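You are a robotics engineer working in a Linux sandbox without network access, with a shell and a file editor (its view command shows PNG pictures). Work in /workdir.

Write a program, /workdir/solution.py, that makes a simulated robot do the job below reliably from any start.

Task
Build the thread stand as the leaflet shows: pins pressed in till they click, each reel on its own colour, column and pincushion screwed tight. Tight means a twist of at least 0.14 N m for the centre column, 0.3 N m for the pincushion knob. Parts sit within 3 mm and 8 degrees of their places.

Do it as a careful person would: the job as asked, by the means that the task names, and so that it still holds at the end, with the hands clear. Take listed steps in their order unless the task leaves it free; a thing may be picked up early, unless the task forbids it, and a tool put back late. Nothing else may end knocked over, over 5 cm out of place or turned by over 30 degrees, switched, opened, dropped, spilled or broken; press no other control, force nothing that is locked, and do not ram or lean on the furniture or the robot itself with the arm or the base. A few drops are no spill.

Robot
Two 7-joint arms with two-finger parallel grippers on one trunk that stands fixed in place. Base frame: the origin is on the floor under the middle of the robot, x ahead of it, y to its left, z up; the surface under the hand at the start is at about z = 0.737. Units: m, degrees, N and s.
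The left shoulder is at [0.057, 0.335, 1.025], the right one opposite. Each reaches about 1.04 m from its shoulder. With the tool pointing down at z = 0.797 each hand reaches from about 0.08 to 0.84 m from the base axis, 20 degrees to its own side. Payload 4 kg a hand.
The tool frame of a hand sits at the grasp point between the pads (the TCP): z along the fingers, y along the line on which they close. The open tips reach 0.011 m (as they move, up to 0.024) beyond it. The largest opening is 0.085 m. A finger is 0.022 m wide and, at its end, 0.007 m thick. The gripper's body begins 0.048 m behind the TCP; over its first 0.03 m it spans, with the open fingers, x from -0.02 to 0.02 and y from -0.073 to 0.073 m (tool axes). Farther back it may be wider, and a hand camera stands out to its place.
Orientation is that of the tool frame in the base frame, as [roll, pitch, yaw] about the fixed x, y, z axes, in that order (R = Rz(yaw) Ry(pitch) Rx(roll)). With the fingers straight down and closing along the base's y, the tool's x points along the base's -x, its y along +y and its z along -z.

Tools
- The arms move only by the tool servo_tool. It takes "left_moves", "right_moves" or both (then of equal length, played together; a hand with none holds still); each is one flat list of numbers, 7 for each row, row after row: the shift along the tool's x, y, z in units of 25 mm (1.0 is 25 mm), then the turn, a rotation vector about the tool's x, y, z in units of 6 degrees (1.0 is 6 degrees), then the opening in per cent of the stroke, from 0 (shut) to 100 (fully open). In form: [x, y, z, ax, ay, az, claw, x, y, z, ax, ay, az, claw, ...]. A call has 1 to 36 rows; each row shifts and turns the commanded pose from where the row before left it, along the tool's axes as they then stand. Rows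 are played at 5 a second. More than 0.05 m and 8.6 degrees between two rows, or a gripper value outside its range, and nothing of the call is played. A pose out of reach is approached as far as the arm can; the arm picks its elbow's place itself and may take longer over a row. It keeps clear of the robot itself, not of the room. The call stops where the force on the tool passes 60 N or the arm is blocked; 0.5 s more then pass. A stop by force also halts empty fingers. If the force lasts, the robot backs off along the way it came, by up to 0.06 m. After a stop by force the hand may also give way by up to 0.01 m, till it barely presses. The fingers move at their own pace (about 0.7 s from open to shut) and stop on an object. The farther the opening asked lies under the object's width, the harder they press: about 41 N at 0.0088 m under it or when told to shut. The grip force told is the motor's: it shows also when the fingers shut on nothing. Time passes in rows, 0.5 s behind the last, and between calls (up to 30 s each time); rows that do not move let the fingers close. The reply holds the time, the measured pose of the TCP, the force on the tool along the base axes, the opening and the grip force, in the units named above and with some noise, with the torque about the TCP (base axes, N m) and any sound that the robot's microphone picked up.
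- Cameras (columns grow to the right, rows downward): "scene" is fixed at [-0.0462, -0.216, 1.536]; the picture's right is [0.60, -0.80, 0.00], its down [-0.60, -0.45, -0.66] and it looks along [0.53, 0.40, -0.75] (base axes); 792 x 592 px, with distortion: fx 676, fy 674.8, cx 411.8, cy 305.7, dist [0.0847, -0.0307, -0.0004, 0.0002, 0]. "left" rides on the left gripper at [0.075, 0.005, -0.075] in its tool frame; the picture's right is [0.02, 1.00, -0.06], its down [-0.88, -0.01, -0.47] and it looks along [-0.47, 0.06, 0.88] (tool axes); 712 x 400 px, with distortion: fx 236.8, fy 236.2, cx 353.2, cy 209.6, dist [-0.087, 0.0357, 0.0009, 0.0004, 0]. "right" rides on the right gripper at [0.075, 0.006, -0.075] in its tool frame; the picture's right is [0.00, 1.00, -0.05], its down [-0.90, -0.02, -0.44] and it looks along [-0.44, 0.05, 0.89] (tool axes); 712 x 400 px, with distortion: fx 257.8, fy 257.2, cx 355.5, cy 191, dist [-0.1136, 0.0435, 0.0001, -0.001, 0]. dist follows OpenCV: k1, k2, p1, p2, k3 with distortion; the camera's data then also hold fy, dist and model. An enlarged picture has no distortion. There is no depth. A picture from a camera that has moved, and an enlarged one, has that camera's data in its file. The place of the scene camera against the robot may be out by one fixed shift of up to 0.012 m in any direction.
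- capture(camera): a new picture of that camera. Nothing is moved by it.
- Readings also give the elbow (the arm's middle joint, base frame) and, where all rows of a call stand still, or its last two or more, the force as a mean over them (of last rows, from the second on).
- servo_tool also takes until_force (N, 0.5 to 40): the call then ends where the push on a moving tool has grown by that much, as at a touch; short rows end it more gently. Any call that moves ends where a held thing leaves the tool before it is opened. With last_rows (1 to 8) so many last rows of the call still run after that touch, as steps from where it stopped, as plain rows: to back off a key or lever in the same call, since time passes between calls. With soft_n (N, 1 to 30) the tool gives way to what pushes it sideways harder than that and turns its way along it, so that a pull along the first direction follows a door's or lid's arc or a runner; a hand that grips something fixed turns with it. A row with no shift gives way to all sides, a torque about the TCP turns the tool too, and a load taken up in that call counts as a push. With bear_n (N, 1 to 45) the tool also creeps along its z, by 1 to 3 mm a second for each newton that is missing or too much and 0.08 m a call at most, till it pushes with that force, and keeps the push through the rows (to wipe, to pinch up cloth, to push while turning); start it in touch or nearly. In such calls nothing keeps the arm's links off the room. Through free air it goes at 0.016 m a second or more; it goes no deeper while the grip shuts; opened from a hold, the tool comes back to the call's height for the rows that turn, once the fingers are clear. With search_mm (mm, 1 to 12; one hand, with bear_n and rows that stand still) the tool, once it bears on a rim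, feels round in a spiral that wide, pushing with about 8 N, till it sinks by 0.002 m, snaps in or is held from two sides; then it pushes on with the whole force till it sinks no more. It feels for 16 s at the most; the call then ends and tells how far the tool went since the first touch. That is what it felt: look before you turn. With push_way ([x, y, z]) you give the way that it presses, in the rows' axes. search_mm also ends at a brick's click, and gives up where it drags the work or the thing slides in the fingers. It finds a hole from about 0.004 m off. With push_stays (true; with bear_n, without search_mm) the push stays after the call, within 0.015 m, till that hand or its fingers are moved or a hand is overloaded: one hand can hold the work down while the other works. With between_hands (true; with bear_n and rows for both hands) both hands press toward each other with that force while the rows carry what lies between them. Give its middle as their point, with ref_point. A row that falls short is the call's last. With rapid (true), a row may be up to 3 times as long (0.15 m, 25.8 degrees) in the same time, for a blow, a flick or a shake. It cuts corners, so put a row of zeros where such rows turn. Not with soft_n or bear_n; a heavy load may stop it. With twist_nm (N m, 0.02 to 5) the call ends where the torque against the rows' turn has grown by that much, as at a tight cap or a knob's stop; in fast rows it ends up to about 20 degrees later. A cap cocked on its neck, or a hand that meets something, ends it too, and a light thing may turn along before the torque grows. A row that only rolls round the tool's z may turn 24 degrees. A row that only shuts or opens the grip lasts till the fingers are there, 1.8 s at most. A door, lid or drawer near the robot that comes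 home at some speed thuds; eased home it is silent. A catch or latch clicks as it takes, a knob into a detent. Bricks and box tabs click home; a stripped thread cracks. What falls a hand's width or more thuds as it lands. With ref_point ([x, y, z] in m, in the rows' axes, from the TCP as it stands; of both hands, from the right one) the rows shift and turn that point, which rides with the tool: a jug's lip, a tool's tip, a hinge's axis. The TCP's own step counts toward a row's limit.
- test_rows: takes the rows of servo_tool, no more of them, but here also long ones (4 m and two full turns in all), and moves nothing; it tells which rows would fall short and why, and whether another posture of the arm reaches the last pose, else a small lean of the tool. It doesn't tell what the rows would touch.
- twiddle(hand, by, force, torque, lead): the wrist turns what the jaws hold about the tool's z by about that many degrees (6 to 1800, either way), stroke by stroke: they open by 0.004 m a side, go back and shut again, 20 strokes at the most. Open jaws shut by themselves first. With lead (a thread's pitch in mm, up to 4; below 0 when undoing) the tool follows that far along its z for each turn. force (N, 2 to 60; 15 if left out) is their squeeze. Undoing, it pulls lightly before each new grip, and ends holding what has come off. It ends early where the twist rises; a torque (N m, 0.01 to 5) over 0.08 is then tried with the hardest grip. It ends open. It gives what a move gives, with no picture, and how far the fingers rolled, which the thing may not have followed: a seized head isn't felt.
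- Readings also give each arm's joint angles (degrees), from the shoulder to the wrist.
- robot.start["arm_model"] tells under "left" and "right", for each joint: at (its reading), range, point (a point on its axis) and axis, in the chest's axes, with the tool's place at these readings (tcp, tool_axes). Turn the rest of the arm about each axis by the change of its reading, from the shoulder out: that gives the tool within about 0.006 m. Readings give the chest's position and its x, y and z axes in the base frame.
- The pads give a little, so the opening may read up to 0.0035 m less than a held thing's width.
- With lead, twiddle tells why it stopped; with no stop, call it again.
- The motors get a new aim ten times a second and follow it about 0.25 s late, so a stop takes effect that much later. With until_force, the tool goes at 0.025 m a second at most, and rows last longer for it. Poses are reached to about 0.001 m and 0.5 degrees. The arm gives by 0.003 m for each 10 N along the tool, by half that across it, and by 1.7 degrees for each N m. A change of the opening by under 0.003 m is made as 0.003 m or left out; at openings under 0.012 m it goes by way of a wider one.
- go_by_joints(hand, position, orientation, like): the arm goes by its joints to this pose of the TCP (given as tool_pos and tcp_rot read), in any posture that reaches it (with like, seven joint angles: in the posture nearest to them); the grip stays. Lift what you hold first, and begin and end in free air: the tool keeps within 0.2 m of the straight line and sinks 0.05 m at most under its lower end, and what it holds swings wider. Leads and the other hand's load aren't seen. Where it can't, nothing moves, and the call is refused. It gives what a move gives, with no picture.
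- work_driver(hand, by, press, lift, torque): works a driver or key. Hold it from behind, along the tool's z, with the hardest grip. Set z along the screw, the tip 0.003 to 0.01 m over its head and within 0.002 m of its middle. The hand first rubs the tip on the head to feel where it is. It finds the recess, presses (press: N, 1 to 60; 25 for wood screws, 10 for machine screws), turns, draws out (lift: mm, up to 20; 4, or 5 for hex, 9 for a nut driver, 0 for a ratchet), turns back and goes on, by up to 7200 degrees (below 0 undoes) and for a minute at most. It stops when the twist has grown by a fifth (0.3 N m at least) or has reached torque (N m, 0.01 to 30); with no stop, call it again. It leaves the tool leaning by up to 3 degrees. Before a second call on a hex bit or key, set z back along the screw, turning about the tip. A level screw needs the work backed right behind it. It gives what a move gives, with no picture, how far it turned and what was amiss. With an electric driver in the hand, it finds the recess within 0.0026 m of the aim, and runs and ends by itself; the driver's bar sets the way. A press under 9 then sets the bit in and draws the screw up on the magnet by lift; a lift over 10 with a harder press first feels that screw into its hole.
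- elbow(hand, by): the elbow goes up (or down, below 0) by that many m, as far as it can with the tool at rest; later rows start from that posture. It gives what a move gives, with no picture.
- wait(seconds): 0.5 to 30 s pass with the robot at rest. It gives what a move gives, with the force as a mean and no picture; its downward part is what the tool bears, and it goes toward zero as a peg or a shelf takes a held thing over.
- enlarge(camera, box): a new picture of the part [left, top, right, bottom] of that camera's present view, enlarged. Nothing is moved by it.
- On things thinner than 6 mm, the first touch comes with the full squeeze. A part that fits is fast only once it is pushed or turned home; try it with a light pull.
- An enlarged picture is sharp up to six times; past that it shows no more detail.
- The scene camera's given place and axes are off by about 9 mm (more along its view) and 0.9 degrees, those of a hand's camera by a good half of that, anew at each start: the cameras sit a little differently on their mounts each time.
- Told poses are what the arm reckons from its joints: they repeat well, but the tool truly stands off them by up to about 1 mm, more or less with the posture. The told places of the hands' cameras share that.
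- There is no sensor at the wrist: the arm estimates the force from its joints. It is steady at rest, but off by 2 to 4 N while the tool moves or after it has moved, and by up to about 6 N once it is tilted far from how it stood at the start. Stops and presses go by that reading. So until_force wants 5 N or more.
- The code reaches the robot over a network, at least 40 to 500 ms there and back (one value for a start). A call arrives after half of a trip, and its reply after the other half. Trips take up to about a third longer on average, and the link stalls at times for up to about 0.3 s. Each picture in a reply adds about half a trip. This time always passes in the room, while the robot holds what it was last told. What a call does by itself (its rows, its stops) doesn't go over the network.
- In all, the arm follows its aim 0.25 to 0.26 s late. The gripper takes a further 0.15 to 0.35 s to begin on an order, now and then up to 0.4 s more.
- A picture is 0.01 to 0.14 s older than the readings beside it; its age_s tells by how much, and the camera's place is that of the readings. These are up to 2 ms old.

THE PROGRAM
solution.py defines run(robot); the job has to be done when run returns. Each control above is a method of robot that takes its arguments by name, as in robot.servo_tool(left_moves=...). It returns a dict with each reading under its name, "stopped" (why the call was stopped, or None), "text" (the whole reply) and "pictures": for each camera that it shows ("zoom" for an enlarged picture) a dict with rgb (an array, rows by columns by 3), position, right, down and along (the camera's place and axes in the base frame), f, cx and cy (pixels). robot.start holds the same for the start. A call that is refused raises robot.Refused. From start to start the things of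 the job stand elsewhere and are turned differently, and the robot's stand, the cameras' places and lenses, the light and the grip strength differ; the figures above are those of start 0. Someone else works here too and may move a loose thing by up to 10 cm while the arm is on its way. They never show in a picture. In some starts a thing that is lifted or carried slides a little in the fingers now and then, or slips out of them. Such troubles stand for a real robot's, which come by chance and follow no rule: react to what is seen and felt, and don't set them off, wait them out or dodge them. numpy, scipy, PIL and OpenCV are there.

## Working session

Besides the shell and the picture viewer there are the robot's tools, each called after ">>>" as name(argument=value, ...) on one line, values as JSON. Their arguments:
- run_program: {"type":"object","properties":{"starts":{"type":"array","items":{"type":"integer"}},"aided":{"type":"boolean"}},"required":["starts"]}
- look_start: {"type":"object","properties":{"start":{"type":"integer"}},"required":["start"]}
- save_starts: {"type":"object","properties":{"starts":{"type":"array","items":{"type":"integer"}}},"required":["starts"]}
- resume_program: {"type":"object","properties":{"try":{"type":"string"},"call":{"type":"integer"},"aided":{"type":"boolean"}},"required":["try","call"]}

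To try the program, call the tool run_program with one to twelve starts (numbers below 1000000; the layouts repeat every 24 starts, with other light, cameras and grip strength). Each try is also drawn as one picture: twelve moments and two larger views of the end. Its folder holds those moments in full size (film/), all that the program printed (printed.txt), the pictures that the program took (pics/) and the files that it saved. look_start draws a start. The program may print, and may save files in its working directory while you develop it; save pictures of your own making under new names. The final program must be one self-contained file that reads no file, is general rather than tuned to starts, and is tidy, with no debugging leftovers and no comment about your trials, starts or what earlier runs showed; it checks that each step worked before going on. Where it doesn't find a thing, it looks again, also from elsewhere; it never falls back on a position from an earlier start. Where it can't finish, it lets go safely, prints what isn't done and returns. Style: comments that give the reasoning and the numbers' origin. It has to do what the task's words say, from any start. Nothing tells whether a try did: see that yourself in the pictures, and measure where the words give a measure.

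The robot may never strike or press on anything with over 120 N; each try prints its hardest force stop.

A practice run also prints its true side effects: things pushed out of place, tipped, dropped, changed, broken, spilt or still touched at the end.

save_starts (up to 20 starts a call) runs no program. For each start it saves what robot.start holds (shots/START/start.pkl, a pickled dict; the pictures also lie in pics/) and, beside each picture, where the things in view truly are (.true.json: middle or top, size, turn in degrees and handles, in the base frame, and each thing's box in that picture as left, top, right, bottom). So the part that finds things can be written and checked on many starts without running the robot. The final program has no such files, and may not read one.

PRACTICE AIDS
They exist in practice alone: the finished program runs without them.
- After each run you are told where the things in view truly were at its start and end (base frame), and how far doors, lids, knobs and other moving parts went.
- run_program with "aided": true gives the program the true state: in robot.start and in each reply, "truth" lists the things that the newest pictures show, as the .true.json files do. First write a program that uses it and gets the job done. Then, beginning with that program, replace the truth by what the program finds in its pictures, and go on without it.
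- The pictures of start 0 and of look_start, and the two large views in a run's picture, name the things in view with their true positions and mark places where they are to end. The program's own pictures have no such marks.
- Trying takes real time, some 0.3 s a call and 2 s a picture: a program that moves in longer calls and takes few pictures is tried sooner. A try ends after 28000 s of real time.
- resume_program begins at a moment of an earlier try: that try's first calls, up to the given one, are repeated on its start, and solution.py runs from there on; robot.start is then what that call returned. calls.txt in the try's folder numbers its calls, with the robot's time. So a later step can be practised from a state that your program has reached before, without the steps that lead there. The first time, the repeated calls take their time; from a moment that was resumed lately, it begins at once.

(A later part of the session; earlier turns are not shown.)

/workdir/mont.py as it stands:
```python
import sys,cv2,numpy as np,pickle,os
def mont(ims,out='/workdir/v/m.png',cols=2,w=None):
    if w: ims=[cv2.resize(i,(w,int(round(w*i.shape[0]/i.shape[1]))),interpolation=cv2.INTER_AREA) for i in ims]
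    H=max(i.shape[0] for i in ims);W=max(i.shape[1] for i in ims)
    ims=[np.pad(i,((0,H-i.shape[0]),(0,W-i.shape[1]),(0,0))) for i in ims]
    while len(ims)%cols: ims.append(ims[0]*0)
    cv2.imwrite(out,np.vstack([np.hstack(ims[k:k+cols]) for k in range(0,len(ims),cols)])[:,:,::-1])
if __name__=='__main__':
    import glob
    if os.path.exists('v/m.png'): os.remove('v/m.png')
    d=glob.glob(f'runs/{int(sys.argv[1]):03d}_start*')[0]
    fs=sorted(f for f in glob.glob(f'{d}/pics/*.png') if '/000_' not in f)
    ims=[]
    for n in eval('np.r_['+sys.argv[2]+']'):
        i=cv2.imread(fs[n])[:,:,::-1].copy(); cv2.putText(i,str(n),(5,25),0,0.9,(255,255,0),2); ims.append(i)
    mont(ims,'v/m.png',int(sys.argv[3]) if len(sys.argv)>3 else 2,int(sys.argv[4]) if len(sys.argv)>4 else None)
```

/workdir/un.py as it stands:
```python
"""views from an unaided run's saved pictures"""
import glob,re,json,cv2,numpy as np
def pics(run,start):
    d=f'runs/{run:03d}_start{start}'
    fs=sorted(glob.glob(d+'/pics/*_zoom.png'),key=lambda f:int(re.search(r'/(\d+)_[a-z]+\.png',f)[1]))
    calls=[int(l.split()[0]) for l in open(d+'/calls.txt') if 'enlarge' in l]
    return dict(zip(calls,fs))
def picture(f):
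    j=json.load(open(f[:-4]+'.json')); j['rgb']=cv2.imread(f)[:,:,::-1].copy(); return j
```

View /workdir/v/m.png

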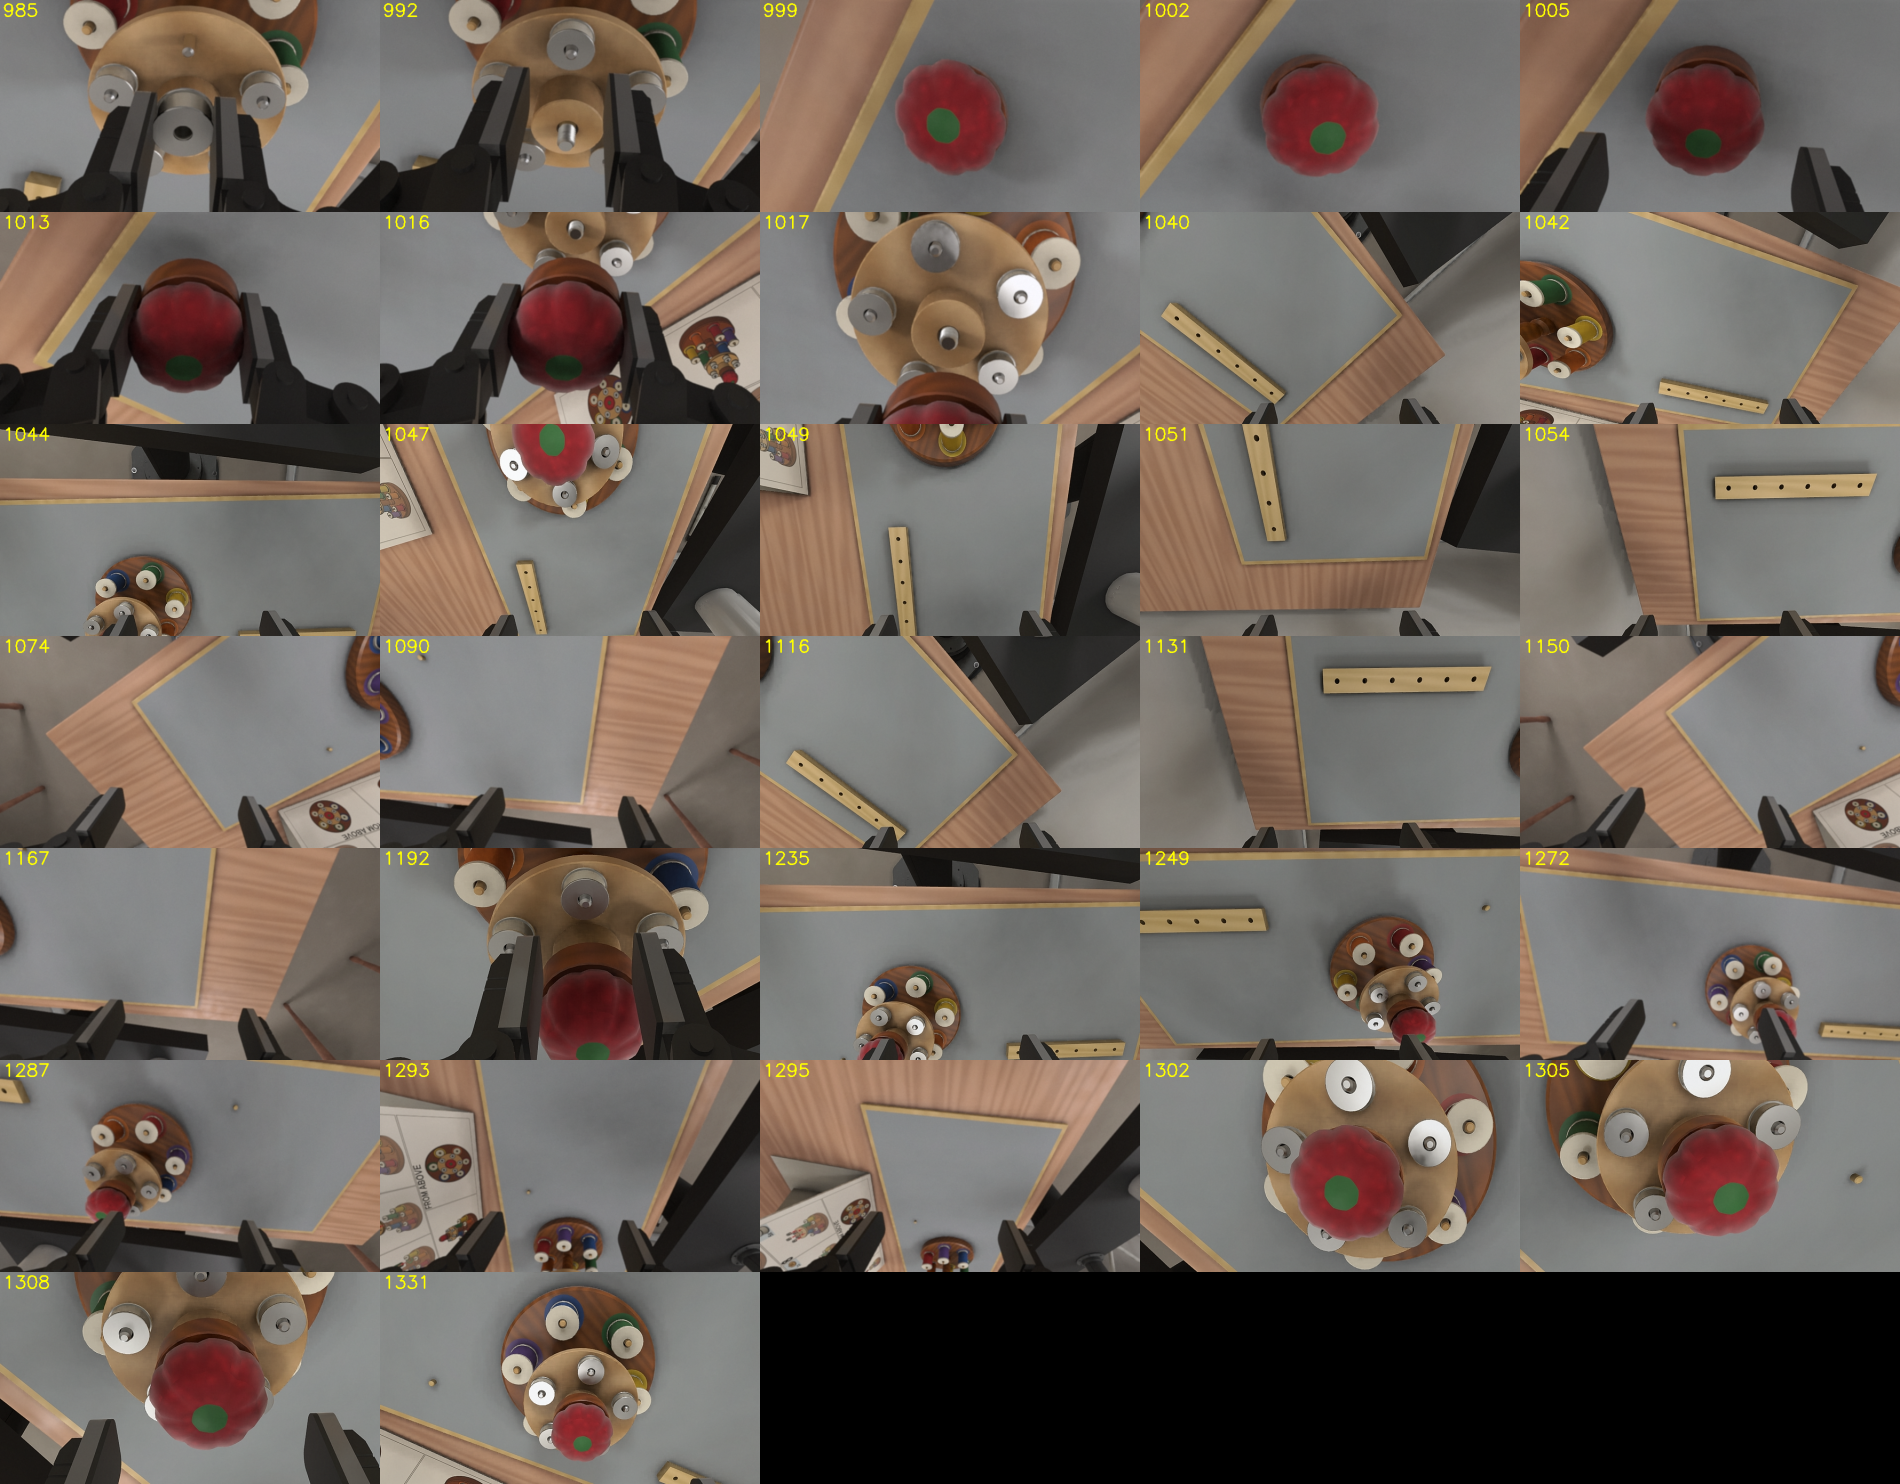

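View /workdir/runs/053_start6021/film.png

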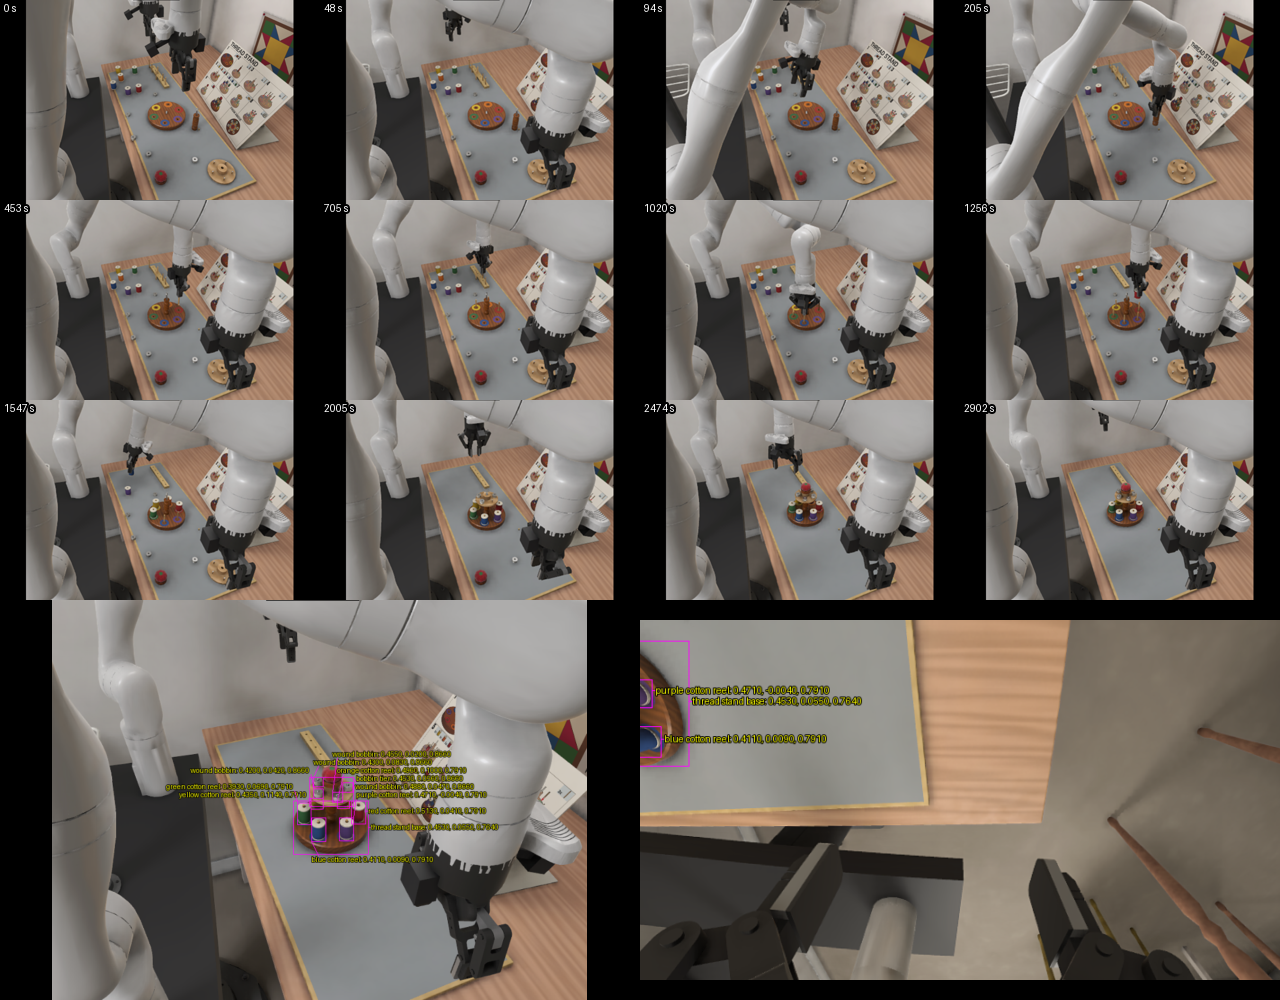

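```bash
cd /workdir && sed -n '1225,1652p' solution.py
```

```text
            raise Failure(f"the {part.name} is not where it was")
        self.replace(part, found)
        return found

    def take(self, seat):
        """Picks up a part for the seat, so that it can be fitted. Returns the arm that has it."""
        for _ in range(6):
            parts = [part for part in self.loose if part.shape is seat.shape and part.colour == seat.colour]
            parts = [part for part in parts if is_on(part, seat)] or parts
            if not parts:
                raise Failure(f"no {seat.name} is to be seen")
            choices = [(part, grip) for part in parts if (grip := self.best_grip(part, seat))]
            if choices:     # one that has fallen on the base is in the way, so it comes first
                part, grip = min(choices, key=lambda choice: (
                    apart(choice[0].middle, self.base.foot) > self.base.radius, choice[1].cost))
                part = self.inspect(part, grip)
            else:
                self.doubted += parts
            if not choices or not (grip := self.best_grip(part, seat, keep=grip)):
                raise Failure(f"no hand can get at the {seat.name}")
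            arm = grip.arm
            self.grasp(part, grip)
            if is_on(part, seat):       # it may be fast already, and would lift the whole stand
                return arm
            arm.move(arm.aim + 0.03 * UP, stride=0.008)
            if grip.upright != 0 or arm not in self.fitters(seat):
                self.set_aside(arm, seat)
            elif self.measure_load(arm) and part.shape is not PIN:      # a pin would hardly stay standing
                arm.go(arm.aim + (part.skin[:, 2].min() - arm.held.skin[:, 2].min()) * UP, stride=0.002, until_force=6)
                self.loose.append(part)
                self.let_go(arm)
            else:
                return arm
        raise Failure(f"the {seat.name} could not be gripped well")

    def grasp(self, part, grip):
        """Comes down round the part, ready to stop at a touch, and shuts on it."""
        arm, opening = grip.arm, grip.width + 2 * PLAY
        self.make_way(arm)
        self.travel(arm, at_height(grip.position, part.skin[:, 2].max() + 0.045), grip.yaw, grip.pitch, opening)
        arm.open_to(opening)
        if not arm.go(grip.position + 0.004 * UP, stride=0.005, until_force=8):
            raise Failure(f"the fingers met something on their way to the {part.name}")
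        arm.go(grip.position, stride=0.002, until_force=7)
        arm.open_to(0)
        if not -3.5 * MM < arm.gap - grip.width < 2 * MM:       # the pads give by up to 3.5 mm
            arm.open_to(max(arm.gap + 2 * PLAY, opening))
            raise Failure(f"the fingers did not get the {part.name}")
        arm.hold(grip.part)
        if not arm.holds_by_ends:       # the pads centre the part between them and turn it parallel to themselves
            waist = arm.load.place(part.shape.waist * UP)
            squared = Rotation.align_vectors([arm.load.axis * [1, 0, 1]], [arm.load.axis])[0].as_matrix()
            arm.load = arm.load.carried(waist, np.eye(3), waist * [1, 0, 1], squared)
        arm.gripped = arm.load
        self.replace(part, None)

    def measure_load(self, arm):
        """Measures how the part sits in the fingers. True if it has slid or swung between the pads."""
        held = arm.gripped.carried(0, np.eye(3), arm.position, arm.axes)
        views = [arm.look(held.middle - 0.005 * UP, 0.018 + max(held.radius, 0.3 * held.height))]
        kept, kept_score = settle(held, views, 0.0015, (1, 1, 0, 0.1, 0.1, 2, 0), frame=arm.axes)
        # It may slide down till the pads hold only its top. Of poses that look alike, that is the likeliest.
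        aside, down = np.mgrid[-4:5, -2:int(min(held.height, 0.035) / MM)].reshape(2, -1, 1) * MM
        shifts = aside * np.cross(arm.axes[:, 1], UP) - down * UP
        waist, fits = held.place(held.shape.waist * UP), []
        for angle in np.radians(np.arange(-27, 28, 3)):
            swung = held.carried(waist, np.eye(3), waist, Rotation.from_rotvec(angle * arm.axes[:, 1]).as_matrix())
            merits = support(swung, views, shifts, min(MM, held.radius / 6)) - (12 * abs(aside) + 2 * abs(down))[:, 0]
            swung = swung.moved(shifts[merits.argmax()])
            fits.append((*settle(swung, views, 0.0015, (0.1, 1, 2, 0.1, 0.5, 2, 0), frame=arm.axes), abs(angle)))
        slid, slid_score, _ = max(fits, key=lambda hit: hit[1] - 0.3 * hit[2])
        # One picture tells depth and tilt poorly, so they stay as gripped unless the part has clearly moved.
        if held.shape is PIN:       # its top is in the dark, so all poses with the foot in one line of sight are alike
            sight = unit(kept.foot - views[0].eye)
            kept_score = max(merit for part, merit, _ in [(kept, kept_score, 0), *fits]
                             if np.linalg.norm(np.cross(part.foot - kept.foot, sight)) < MM)
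        moved = kept_score < slid_score - 0.13 or abs((kept.foot - held.foot) @ arm.axes[:, 0]) > 1.3 * MM
        if max(kept_score, slid_score) < 0.2 and held.shape is not PIN:     # a pin hardly shows against its rack
            raise Failure(f"the {held.name} sits askew in the fingers")
        arm.hold(slid if moved and slid_score > kept_score else kept)
        return moved

    def set_aside(self, arm, seat):
        """Puts the held part on a free spot of the mat, for a better grip or for the other hand."""
        part, now = arm.held, arm.attitude()[0]
        reach = part.radius if arm.can_stand_load else max(part.radius, part.height / 2)
        obstacles = np.vstack([self.obstacles(), self.mat.surroundings()])
        spots = self.mat.ground(0.02).reshape(-1, 3)
        spots = spots[self.mat.outside(spots) < -min(0.025 + reach, 0.06)]
        takers, over, choices = self.fitters(seat), (part.shape.tips + tip_reach(0)) * UP, []
        for spot, clear in zip(spots, KDTree(obstacles[:, :2]).query(spots[:, :2])[0] - reach):
            if clear > 0.008:
                # All drawbacks are weighed as so many metres of carrying.
                strain = sum(not any(self.at_ease(taker, spot + over, margin) for taker in takers)
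                             for margin in (0.005, 0.02))
                cost = apart(spot, part.foot) - 6 * min(clear, 0.05) + strain
                choices += [(cost + abs(arm.unwound(yaw, spot) - now) / 2000, spot, yaw) for yaw in range(0, 360, 30)]
        for _, spot, yaw in sorted(choices, key=lambda choice: choice[0]):
            pose = position, yaw, pitch = arm.resting_pose(spot, yaw)
            if self.can_go(arm, *pose) and room(obstacles, *pose, arm.gap + 0.02) > 0.012:
                next_grip = self.best_grip(arm.load.carried(0, np.eye(3), position, tool_axes(yaw, pitch)), seat)
                if next_grip and bends_to(next_grip.upright):
                    return self.put_down(arm, spot, yaw)
        raise Failure(f"there is no room to put the {part.name} down")

    def put_down(self, arm, spot, yaw):
        """Lowers the held part till it touches the mat at the spot, and lets go."""
        position, yaw, pitch = arm.resting_pose(spot, yaw)
        self.travel(arm, position + 0.03 * UP, yaw, pitch)
        with suppress(Failure):     # however it sits in the fingers, the touch stops it
            self.measure_load(arm)
        position, yaw, pitch = arm.resting_pose(spot, yaw)
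        if arm.go(position + 0.012 * UP, yaw, pitch, stride=0.005, until_force=8):
            arm.go(position, stride=0.002, until_force=6)
        self.loose.append(arm.held.moved((spot[2] - arm.held.skin[:, 2].min()) * UP))
        self.let_go(arm)

    def let_go(self, arm):
        """Opens a little, as there may be little room, and rises clear of the part."""
        part, arm.load = arm.held, None
        arm.open_to(max(part.width, arm.gap, 0.007) + 0.007)     # below 12 mm the jaws go by way of a wider opening
        arm.move(at_height(arm.aim, part.skin[:, 2].max() + 0.05), stride=0.015)

    # ---- fitting it

    def seat(self, shape, k):
        """The k-th part of that shape as it is to sit in the finished stand."""
        if shape is BOBBIN:
            tier = self.fitted(TIER)
            return Part(shape, tier.place(np.r_[PEGS[k], 8] * MM), self.base.scale)
        # In mm: the base is 24 thick, its holes 12 deep, the column's shoulder 85 high and the tier's hub 28.
        height = {COLUMN: 24, PIN: 24 - 12, REEL: 24, TIER: 24 + 85, CUSHION: 24 + 85 + 28}[shape]
        foot = self.base.place(np.r_[HOLES[k] if shape in (PIN, REEL) else (0, 0), height] * MM)
        return Part(shape, foot, self.base.scale, self.base.axes, COLOURS[k] if shape is REEL else None)

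    def sight_stand(self, arm, shape, *newcomer):
        """Measures, from where the hand is now, the base or the tier that bears the seats of that shape."""
        bearer = self.fitted(TIER) if shape in (BOBBIN, CUSHION) else self.base
        views = [arm.look(bearer.middle, bearer.radius)]
        self.remeasure(bearer, views, *newcomer)
        return views

    def seat_yaw(self, arm, seat):
        """The yaw with the most room at the seat. The tier must also have a peg in line with the red ring."""
        now, period = arm.attitude()[0], seat.shape.period
        yaws = now + seat.turn - arm.held.turn + np.arange(0, 360, period) if period else np.arange(0, 360, 5)
        obstacles = np.vstack([self.obstacles(), self.mat.surroundings()])
        obstacles = obstacles[(obstacles[:, 2] > seat.foot[2] + 0.003)
                              & (np.linalg.norm((obstacles - seat.foot)[:, :2], axis=1) > 0.006)]

        def cost(yaw):
            pose = arm.carry_pose(seat.foot, yaw)
            return (100 * (not self.can_go(arm, *pose)) - min(room(obstacles, *pose, seat.width + 0.008), 0.01) / MM
                    + abs(wrap(yaw - seat_bearing(seat, self.base, arm))) / 30)

        return min(yaws, key=cost)

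    def touch_off(self, arm, spot, yaw):
        """A picture puts the held part's foot on a line of sight; a touch at the spot tells where on that line."""
        arm.go(*arm.carry_pose(spot + 0.02 * UP, yaw), until_force=8)
        if arm.go(*arm.carry_pose(spot - 0.04 * UP, yaw), stride=0.002, until_force=6):
            raise Failure(f"the {arm.load.name} touches nothing")
        part = arm.held
        sight = part.foot - arm.position - arm.axes @ arm.mount
        foot = part.foot + sight * (spot[2] - part.foot[2]) / sight[2]
        pads = arm.position + arm.axes @ arm.gripped.place(part.shape.waist * UP)
        swing = np.cross(part.axis, unit(pads - foot)) if part.shape is PIN else np.zeros(3)
        arm.hold(part.moved(foot - part.foot, swing))
        arm.move(arm.aim + 0.02 * UP)

    def offer(self, arm, shape, k):
        """Brings the held part close over its seat. Returns the seat as measured."""
        seat, arm.heard = self.seat(shape, k), ""
        yaw, mouth = self.seat_yaw(arm, seat), shape.mouth * seat.scale * UP
        # From a little behind and above, the camera sees the seat past the held part.
        self.travel(arm, *arm.carry_pose(seat.foot + mouth + 0.03 * UP - 0.8 * seat.radius * heading(yaw), yaw))
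        moved = self.measure_load(arm)
        views = self.sight_stand(arm, shape, arm.held)
        seat = self.seat(shape, k)
        if shape is TIER:
            yaw += wrap(seat.turn - arm.held.turn, TIER.period)
        if shape in (TIER, CUSHION):    # the stud's top is far over the base, so it is measured itself
            column = self.fitted(COLUMN)
            guess = column.moved(at_height(self.fitted(TIER).foot - column.foot, 0)) if shape is CUSHION else column
            found = fit(guess, views, 0.0015, (1, 1, 0, 0, 0, 0, 0), [*self.near(column), arm.held])
            seat = seat.moved(at_height(found.foot - seat.foot, 0))
        # The pincushion sinks as little as 1.3 mm as it finds its stud; only a touch tells the height so well.
        if shape is CUSHION or (shape is PIN and moved):
            self.touch_off(arm, seat.foot + mouth + 0.008 * heading(yaw + 90), yaw)
        # The arm ignores steps under 1 mm, so its landing error is worked off on the way down.
        for over in (0.014, 0.008, 0.004):
            if not arm.go(*arm.carry_pose(seat.foot + mouth + over * UP, yaw), stride=0.005, until_force=9):
                raise Failure(f"the {seat.name} met something over its seat")
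        return seat

    def put_on(self, arm, shape, k):
        """Lowers the held part into its hole or over its pin, as far as it goes freely. Returns the seat."""
        for _ in range(3):
            seat = self.seat(shape, k)
            if is_on(arm.held, seat):
                seat = seat.moved(at_height(arm.held.foot - seat.foot, 0))
            else:
                seat = self.offer(arm, shape, k)
            yaw = arm.attitude()[0] + (wrap(seat.turn - arm.held.turn, shape.period) if shape.period else 0)
            arm.go(*arm.carry_pose(seat.foot + 0.5 * MM * UP, yaw), stride=0.002, until_force=6)
            inside = seat.place(shape.rest * UP)[2]
            if arm.held.foot[2] > inside:
                # It bears on the rim, where a pin catches even if it is only 0.3 mm off.
                arm.play([(arm.aim, arm.aim_axes)] * 3, bear_n=10 if shape is PIN else 8, search_mm=3)
                arm.follow(1.0)
            if arm.held.foot[2] <= inside or "snap" in arm.heard:
                return seat
            lift = (seat.foot[2] + shape.mouth + 0.015 - arm.held.foot[2]) * UP
            if not arm.go(arm.aim + lift, stride=0.003, until_force=7):     # it has caught after all
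                return seat
        raise Failure(f"the {seat.name} does not go on")

    def press_in(self, arm, seat):
        """Presses a pin down till it clicks: in the grip, and if it slides there, with the shut finger tips."""
        # It clicks some mm short of home, so it is pressed even if it has clicked already.
        arm.press(arm.position + seat.foot - arm.held.place(PIN.waist * UP), PUSHES[0])
        self.let_go(arm)
        if "snap" in arm.heard:
            return
        home = seat.foot + (seat.height + tip_reach(0)) * UP
        arm.open_to(0)
        arm.move(home + PIN.mouth * UP, pitch=0)
        arm.go(home, stride=0.0015, until_force=5)
        for force in PUSHES:
            arm.press(home, force)
            if arm.position[2] < home[2] - 0.006 and "snap" not in arm.heard:
                raise Failure("a pin fell over")
            if arm.position[2] < home[2] + MM or "snap" in arm.heard:   # the catch holds it 3.5 mm higher
                return arm.move(at_height(arm.aim, home[2] + 0.03))
        raise Failure("a pin did not click")

    def screw_on(self, arm, seat):
        """Runs the part down its thread and tightens it."""
        held, arm.load, yaw = arm.held, None, seat_bearing(seat, self.base, arm)
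        start = held.foot + (held.shape.tips * held.scale + tip_reach(held.width)) * UP
        if np.linalg.norm(start - arm.position) > 0.003 or abs(arm.attitude()[1]) > 2:      # it has slid: grip anew
            arm.open_to(held.width + 4 * PLAY)
            arm.move(start, pitch=0, stride=0.005)
            arm.move(start, yaw)
        depth, turns = held.foot[2] - seat.foot[2], 0.0
        pushes = itertools.cycle((9, 18, 2))    # a push keeps the base from turning, but uses up the pads' friction
        for _ in range(5 + int(depth / LEAD / 2)):
            reply = arm.call("twiddle", hand=arm.side, by=720, force=20, torque=0.3, lead=LEAD / MM)
            arm.follow(1.0)
            arm.opening = held.width + 2 * PLAY
            turns += abs(reply.get("fingers rolled", 720)) / 360
            if arm.stopped and "twist" not in arm.stopped:
                break
            # If the twist has not risen long after it should have, the base may be turning along.
            if (arm.stopped or turns > depth / LEAD + 2) and self.tighten(arm, TIGHT[seat.shape], next(pushes)):
                return arm.move(at_height(arm.aim, held.skin[:, 2].max() + 0.05), stride=0.015)
            arm.move(start - min(turns * LEAD, depth) * UP, yaw)    # the hand lags behind the lead
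        raise Failure(f"the {seat.name} did not come tight")

    def tighten(self, arm, twist, push):
        """Turns on in small steps while it pushes down. True if that twist was passed."""
        opening = arm.opening
        arm.move(arm.aim, bearing(arm.aim - arm.shoulder))
        arm.open_to(0)
        slack, step = arm.torque[2], Rotation.from_euler("z", 1, degrees=True).as_matrix()
        for _ in range(18):     # the stop is stiff: a step adds up to 0.4 N m
            arm.play([(arm.aim, arm.aim_axes @ step)] * 3, bear_n=push, push_stays=True)
            if arm.torque[2] - slack > twist + 0.25:
                break
        # The reading drifts by 0.15 N m as the arm moves; what lets off as the fingers open is good to 0.06.
        loaded = arm.torque[2]
        arm.open_to(opening)
        arm.follow(1.0)
        return loaded - arm.torque[2] > twist + 0.06

    def tier_error(self):
        """The turn that would bring a peg of the tier in line with the red ring."""
        return wrap(self.base.turn - self.fitted(TIER).turn, TIER.period)

    def square_tier(self, within):
        """Turns the tier, which is still loose on its stud, till a peg is in line with the red ring."""
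        arm = self.fitters(self.base)[0]
        for _ in range(7):
            error = self.tier_error()
            if abs(error) < within:
                return
            # Jaws that shut beside a peg or its bobbin draw it between them: 8 degrees are 5 mm.
            drawn = self.fitted(TIER).moved(turn=UP * np.radians(np.clip(error, -8, 8)))
            peg = max(drawn.place(np.c_[1.08 * PEGS, np.full(5, 12)] * MM), key=lambda at: apart(at, arm.shoulder))
            position = peg + tip_reach(0) * UP
            self.make_way(arm)
            self.travel(arm, position + 0.045 * UP, bearing(peg - drawn.foot), opening=0.038)
            if arm.go(position, stride=0.005, until_force=8):
                arm.open_to(0)
                arm.open_to(0.03)
            arm.move(position + 0.045 * UP, stride=0.015)
            self.sight_stand(arm, BOBBIN)
        raise Failure("the tier does not stay in line with the red ring")

    def find_on_seat(self, seat, views):
        """The part as the views show it on its seat, home or part way; None if it is not there."""
        views, others = nearest_views(views, seat.middle), self.near(seat)
        heights = np.outer(np.arange(0, seat.shape.mouth, MM), UP)
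        # It may lean by its play, but one view does not tell a lean from a height.
        tips = [np.zeros(3), *np.radians(3) * spokes(6 if len(views) > 1 else 0)]
        free = (0.3, 0.3, 2, *[2 * (len(views) > 1)] * 2, 3, 0)
        fits = [settle(nudge(seat.moved(turn=lean), views, heights, others), views, 0.002, free, others)
                for lean in tips]
        found, merit = max(fits, key=lambda hit: hit[1])
        return found if merit > 0.85 * seat.sure else None

    def attempt(self, shape, k):
        """Fetches a part, fits it and looks whether it sits in its place."""
        if shape in (BOBBIN, CUSHION) and not self.fitted(CUSHION):
            self.square_tier(2.5 if shape is CUSHION else 5)    # each bobbin may nudge it by a degree
        arm = self.take(self.seat(shape, k))
        seat = self.put_on(arm, shape, k)
        if shape in TIGHT:
            self.screw_on(arm, seat)
            views = self.look_round(arm)
            self.find_base(views)       # it turns along on the mat as the thread comes home
        else:
            if shape is PIN:
                self.press_in(arm, seat)
            else:
                self.let_go(arm)
            views = self.sight_stand(arm, shape, seat)
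        if not self.accept(self.seat(shape, k), views):
            raise Failure(f"the {seat.name} is not in its place")
        if shape is CUSHION and not self.confirm_bobbins(views):
            raise Failure("a bobbin has jumped off its peg")

    def find_home(self, seat, views):
        """The part as the views show it on its seat, if it is within the task's 3 mm of home."""
        found = self.find_on_seat(seat, views)
        # A pin is seen almost end on, which tells little of its height; its click vouches for that.
        return found if found and (seat.shape is PIN or found.foot[2] - seat.foot[2] <= 0.003) else None

    def confirm_bobbins(self, views):
        """A jolt may throw bobbins off their short pegs; their steps are then to be done again. True if none is."""
        lost = [part for part in self.built if part.shape is BOBBIN and not self.find_home(part, views)]
        for part in lost:
            self.built.remove(part)
            self.to_do.insert(0, (BOBBIN, peg_under(part, self.fitted(TIER))))
        return not lost

    def accept(self, seat, views):
        """Counts the present step as done if the views show its part home."""
        if not (found := self.find_home(seat, views)):
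            return False
        self.built.append(seat.moved(turn=UP * np.radians(wrap(found.turn - seat.turn))))
        self.to_do.pop(0)
        self.mishaps = 0
        for arm in self.arms:
            arm.heard = ""
        return True

    def recover(self, shape, k):
        """After a mishap: gets the hands clear, puts down what is held and sees where everything is now."""
        for arm in self.arms:
            self.get_clear(arm, self.seat(shape, k))
            if arm.load:
                self.set_aside(arm, self.seat(shape, k))
        views = self.survey()
        self.find_base(views)
        seat = self.seat(shape, k)
        self.loose = [part for part in self.loose if not is_on(part, seat)]
        # What only has to sit there may be in its place already; all else is taken up again where it is.
        if shape in (REEL, TIER, BOBBIN) and self.accept(seat, views):
            self.find_loose(views)
        else:
            self.find_loose(views, shape, self.find_on_seat(seat, views))

    def get_clear(self, arm, seat):
        """Rises from wherever the hand was stopped. What is on its seat stays there."""
        if arm.load and is_on(arm.held, seat):
            arm.load = None
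        if not arm.load:
            arm.open_to(max(arm.gap + 0.007, 0.014))
        arm.go(arm.aim + 0.04 * UP, stride=0.01)

    def build(self):
        """Works through the steps, and gives up at the twentieth mishap in one of them."""
        work = self.attempt
        while self.to_do:
            try:
                if self.base:
                    work(*self.to_do[0])
                else:
                    self.first_look()
                work = self.attempt
            except Failure:
                self.mishaps += 1
                if self.mishaps == 20:
                    raise
                work = self.recover
        if abs(self.tier_error()) > 8:      # the task's tolerance
            raise Failure("the tier turned out of line as the pincushion came tight")

    def withdraw(self):
        """Puts down whatever is still held, and takes the hands clear."""
        for arm in self.arms if self.base else []:
            with suppress(Failure):
                if arm.load:
                    self.get_clear(arm, self.seat(*self.to_do[0]))
                if arm.load:
                    self.set_aside(arm, self.base)
            with suppress(Failure):
                self.park(arm)


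def seat_bearing(seat, base, arm):
    """Where the camera side should point at a seat: away from the column, else along the arm."""
    if apart(seat.foot, base.foot) > 0.01:
        return bearing(seat.foot - base.foot)
    # A screwing stroke is half a turn. Begun a quarter back, it keeps off the wrist's limit, where the arm swings.
    return bearing(seat.foot - arm.shoulder) + 90 * (seat.shape in TIGHT)


def run(robot):
    job = Job(robot)
    try:
        job.build()
    except Failure as failure:
        left = Counter(shape.name for shape, _ in job.to_do)
        listed = ", ".join(f"{count} x {name}" for name, count in left.items())
        print(f"Not finished: {failure}. Still to be fitted: {listed or 'nothing'}.")
    job.withdraw()
```

```bash
cd /workdir && python3 - <<'E'
import un,cv2
from mont import mont
sel={6013:[503,509,591],6014:[194,196,197,280,459,564,646,1072,1158],6015:[461,543],6016:[109,135,142,529,607,791,868],6017:[343,433],6019:[236,321,423,509,691,773],6021:[287,375]}
ims=[]
for s,cs in sel.items():
    p=un.pics(53,s)
    for c in cs:
        if c not in p: continue
        i=cv2.imread(p[c])[:,:,::-1].copy(); cv2.putText(i,f'{s} {c}',(5,34),0,1.2,(255,255,0),3); ims.append(i)
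mont(ims,cols=5,w=380)
E
```

```text
(no output)
```

View /workdir/v/m.png

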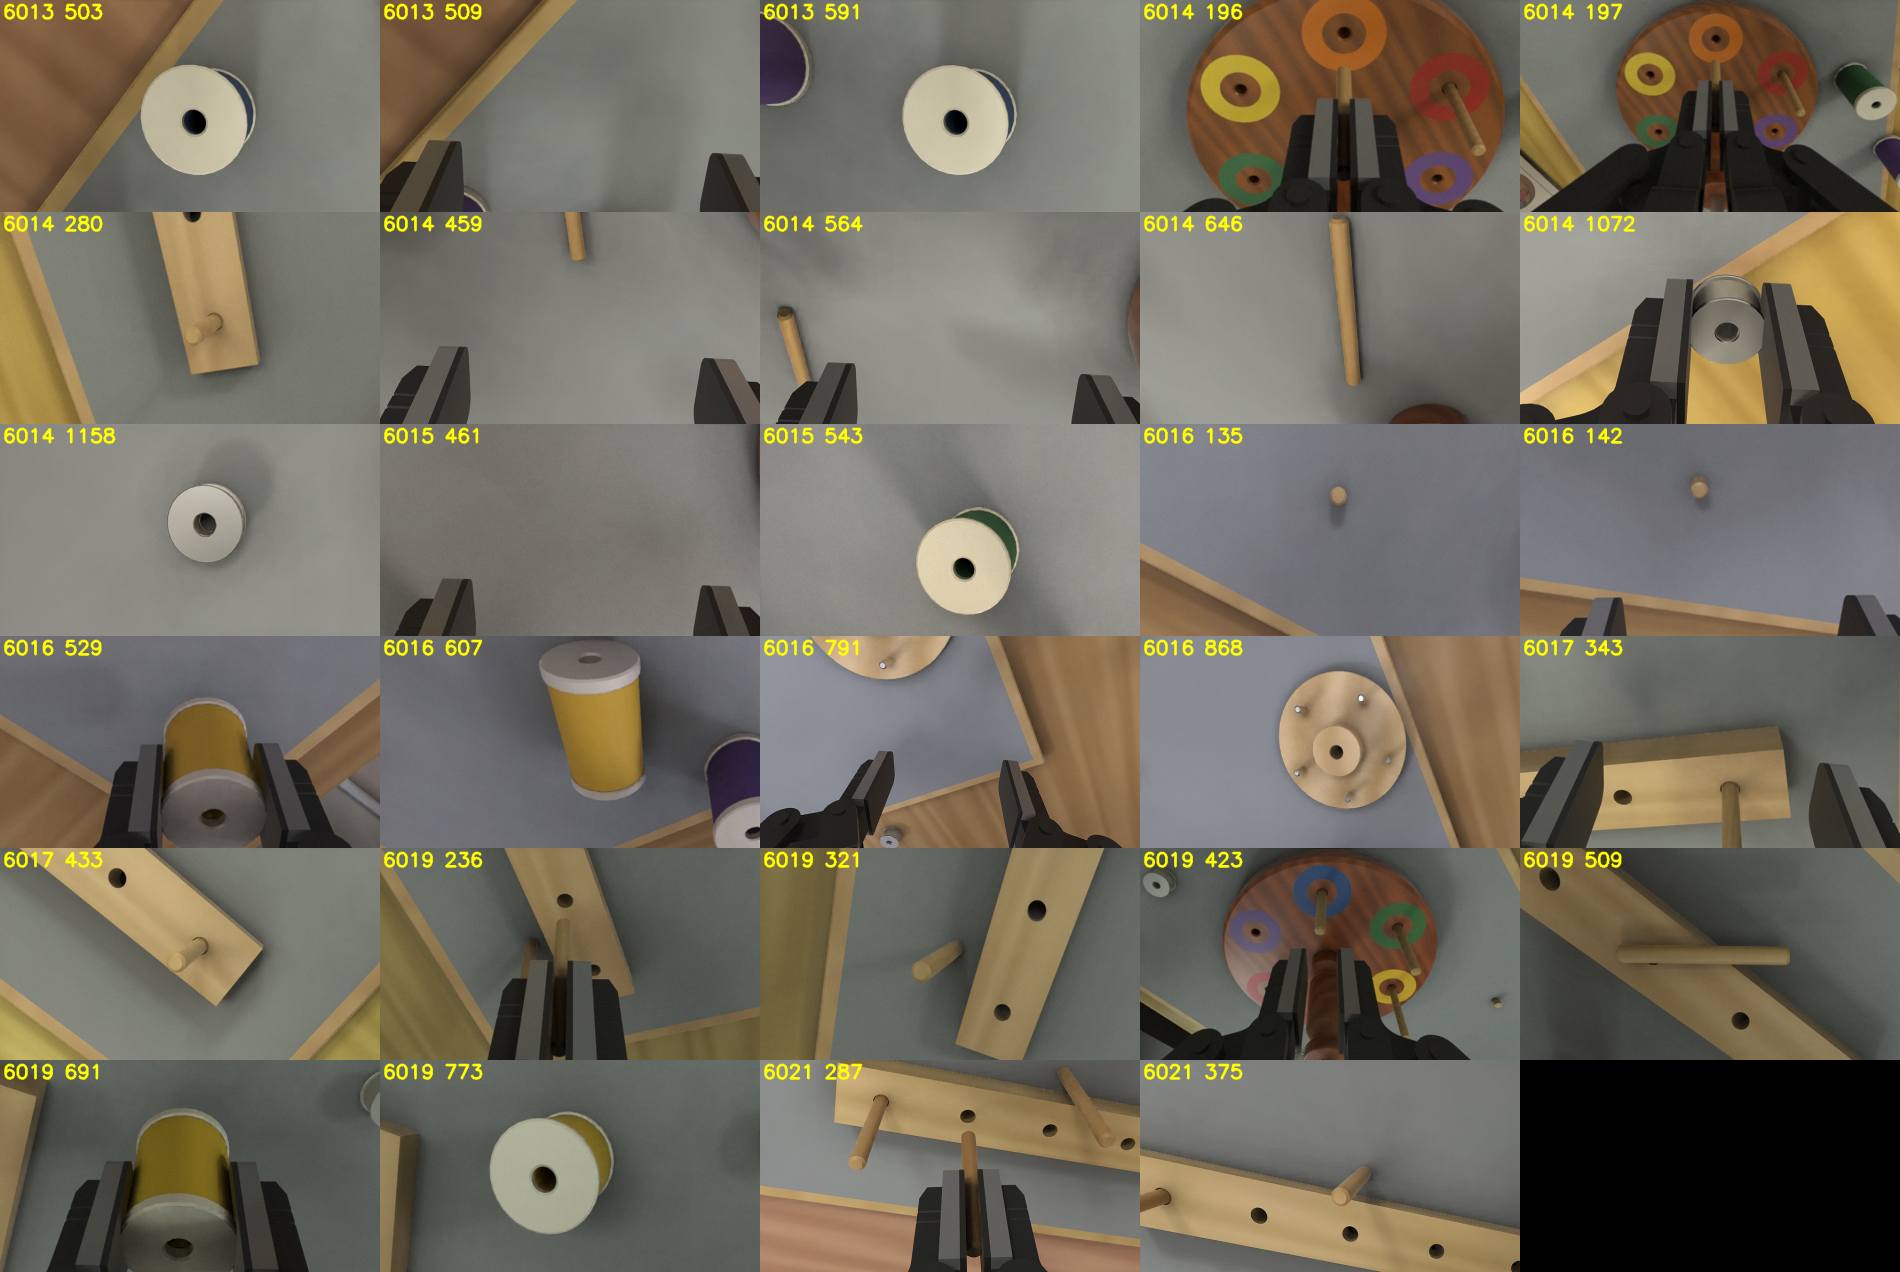

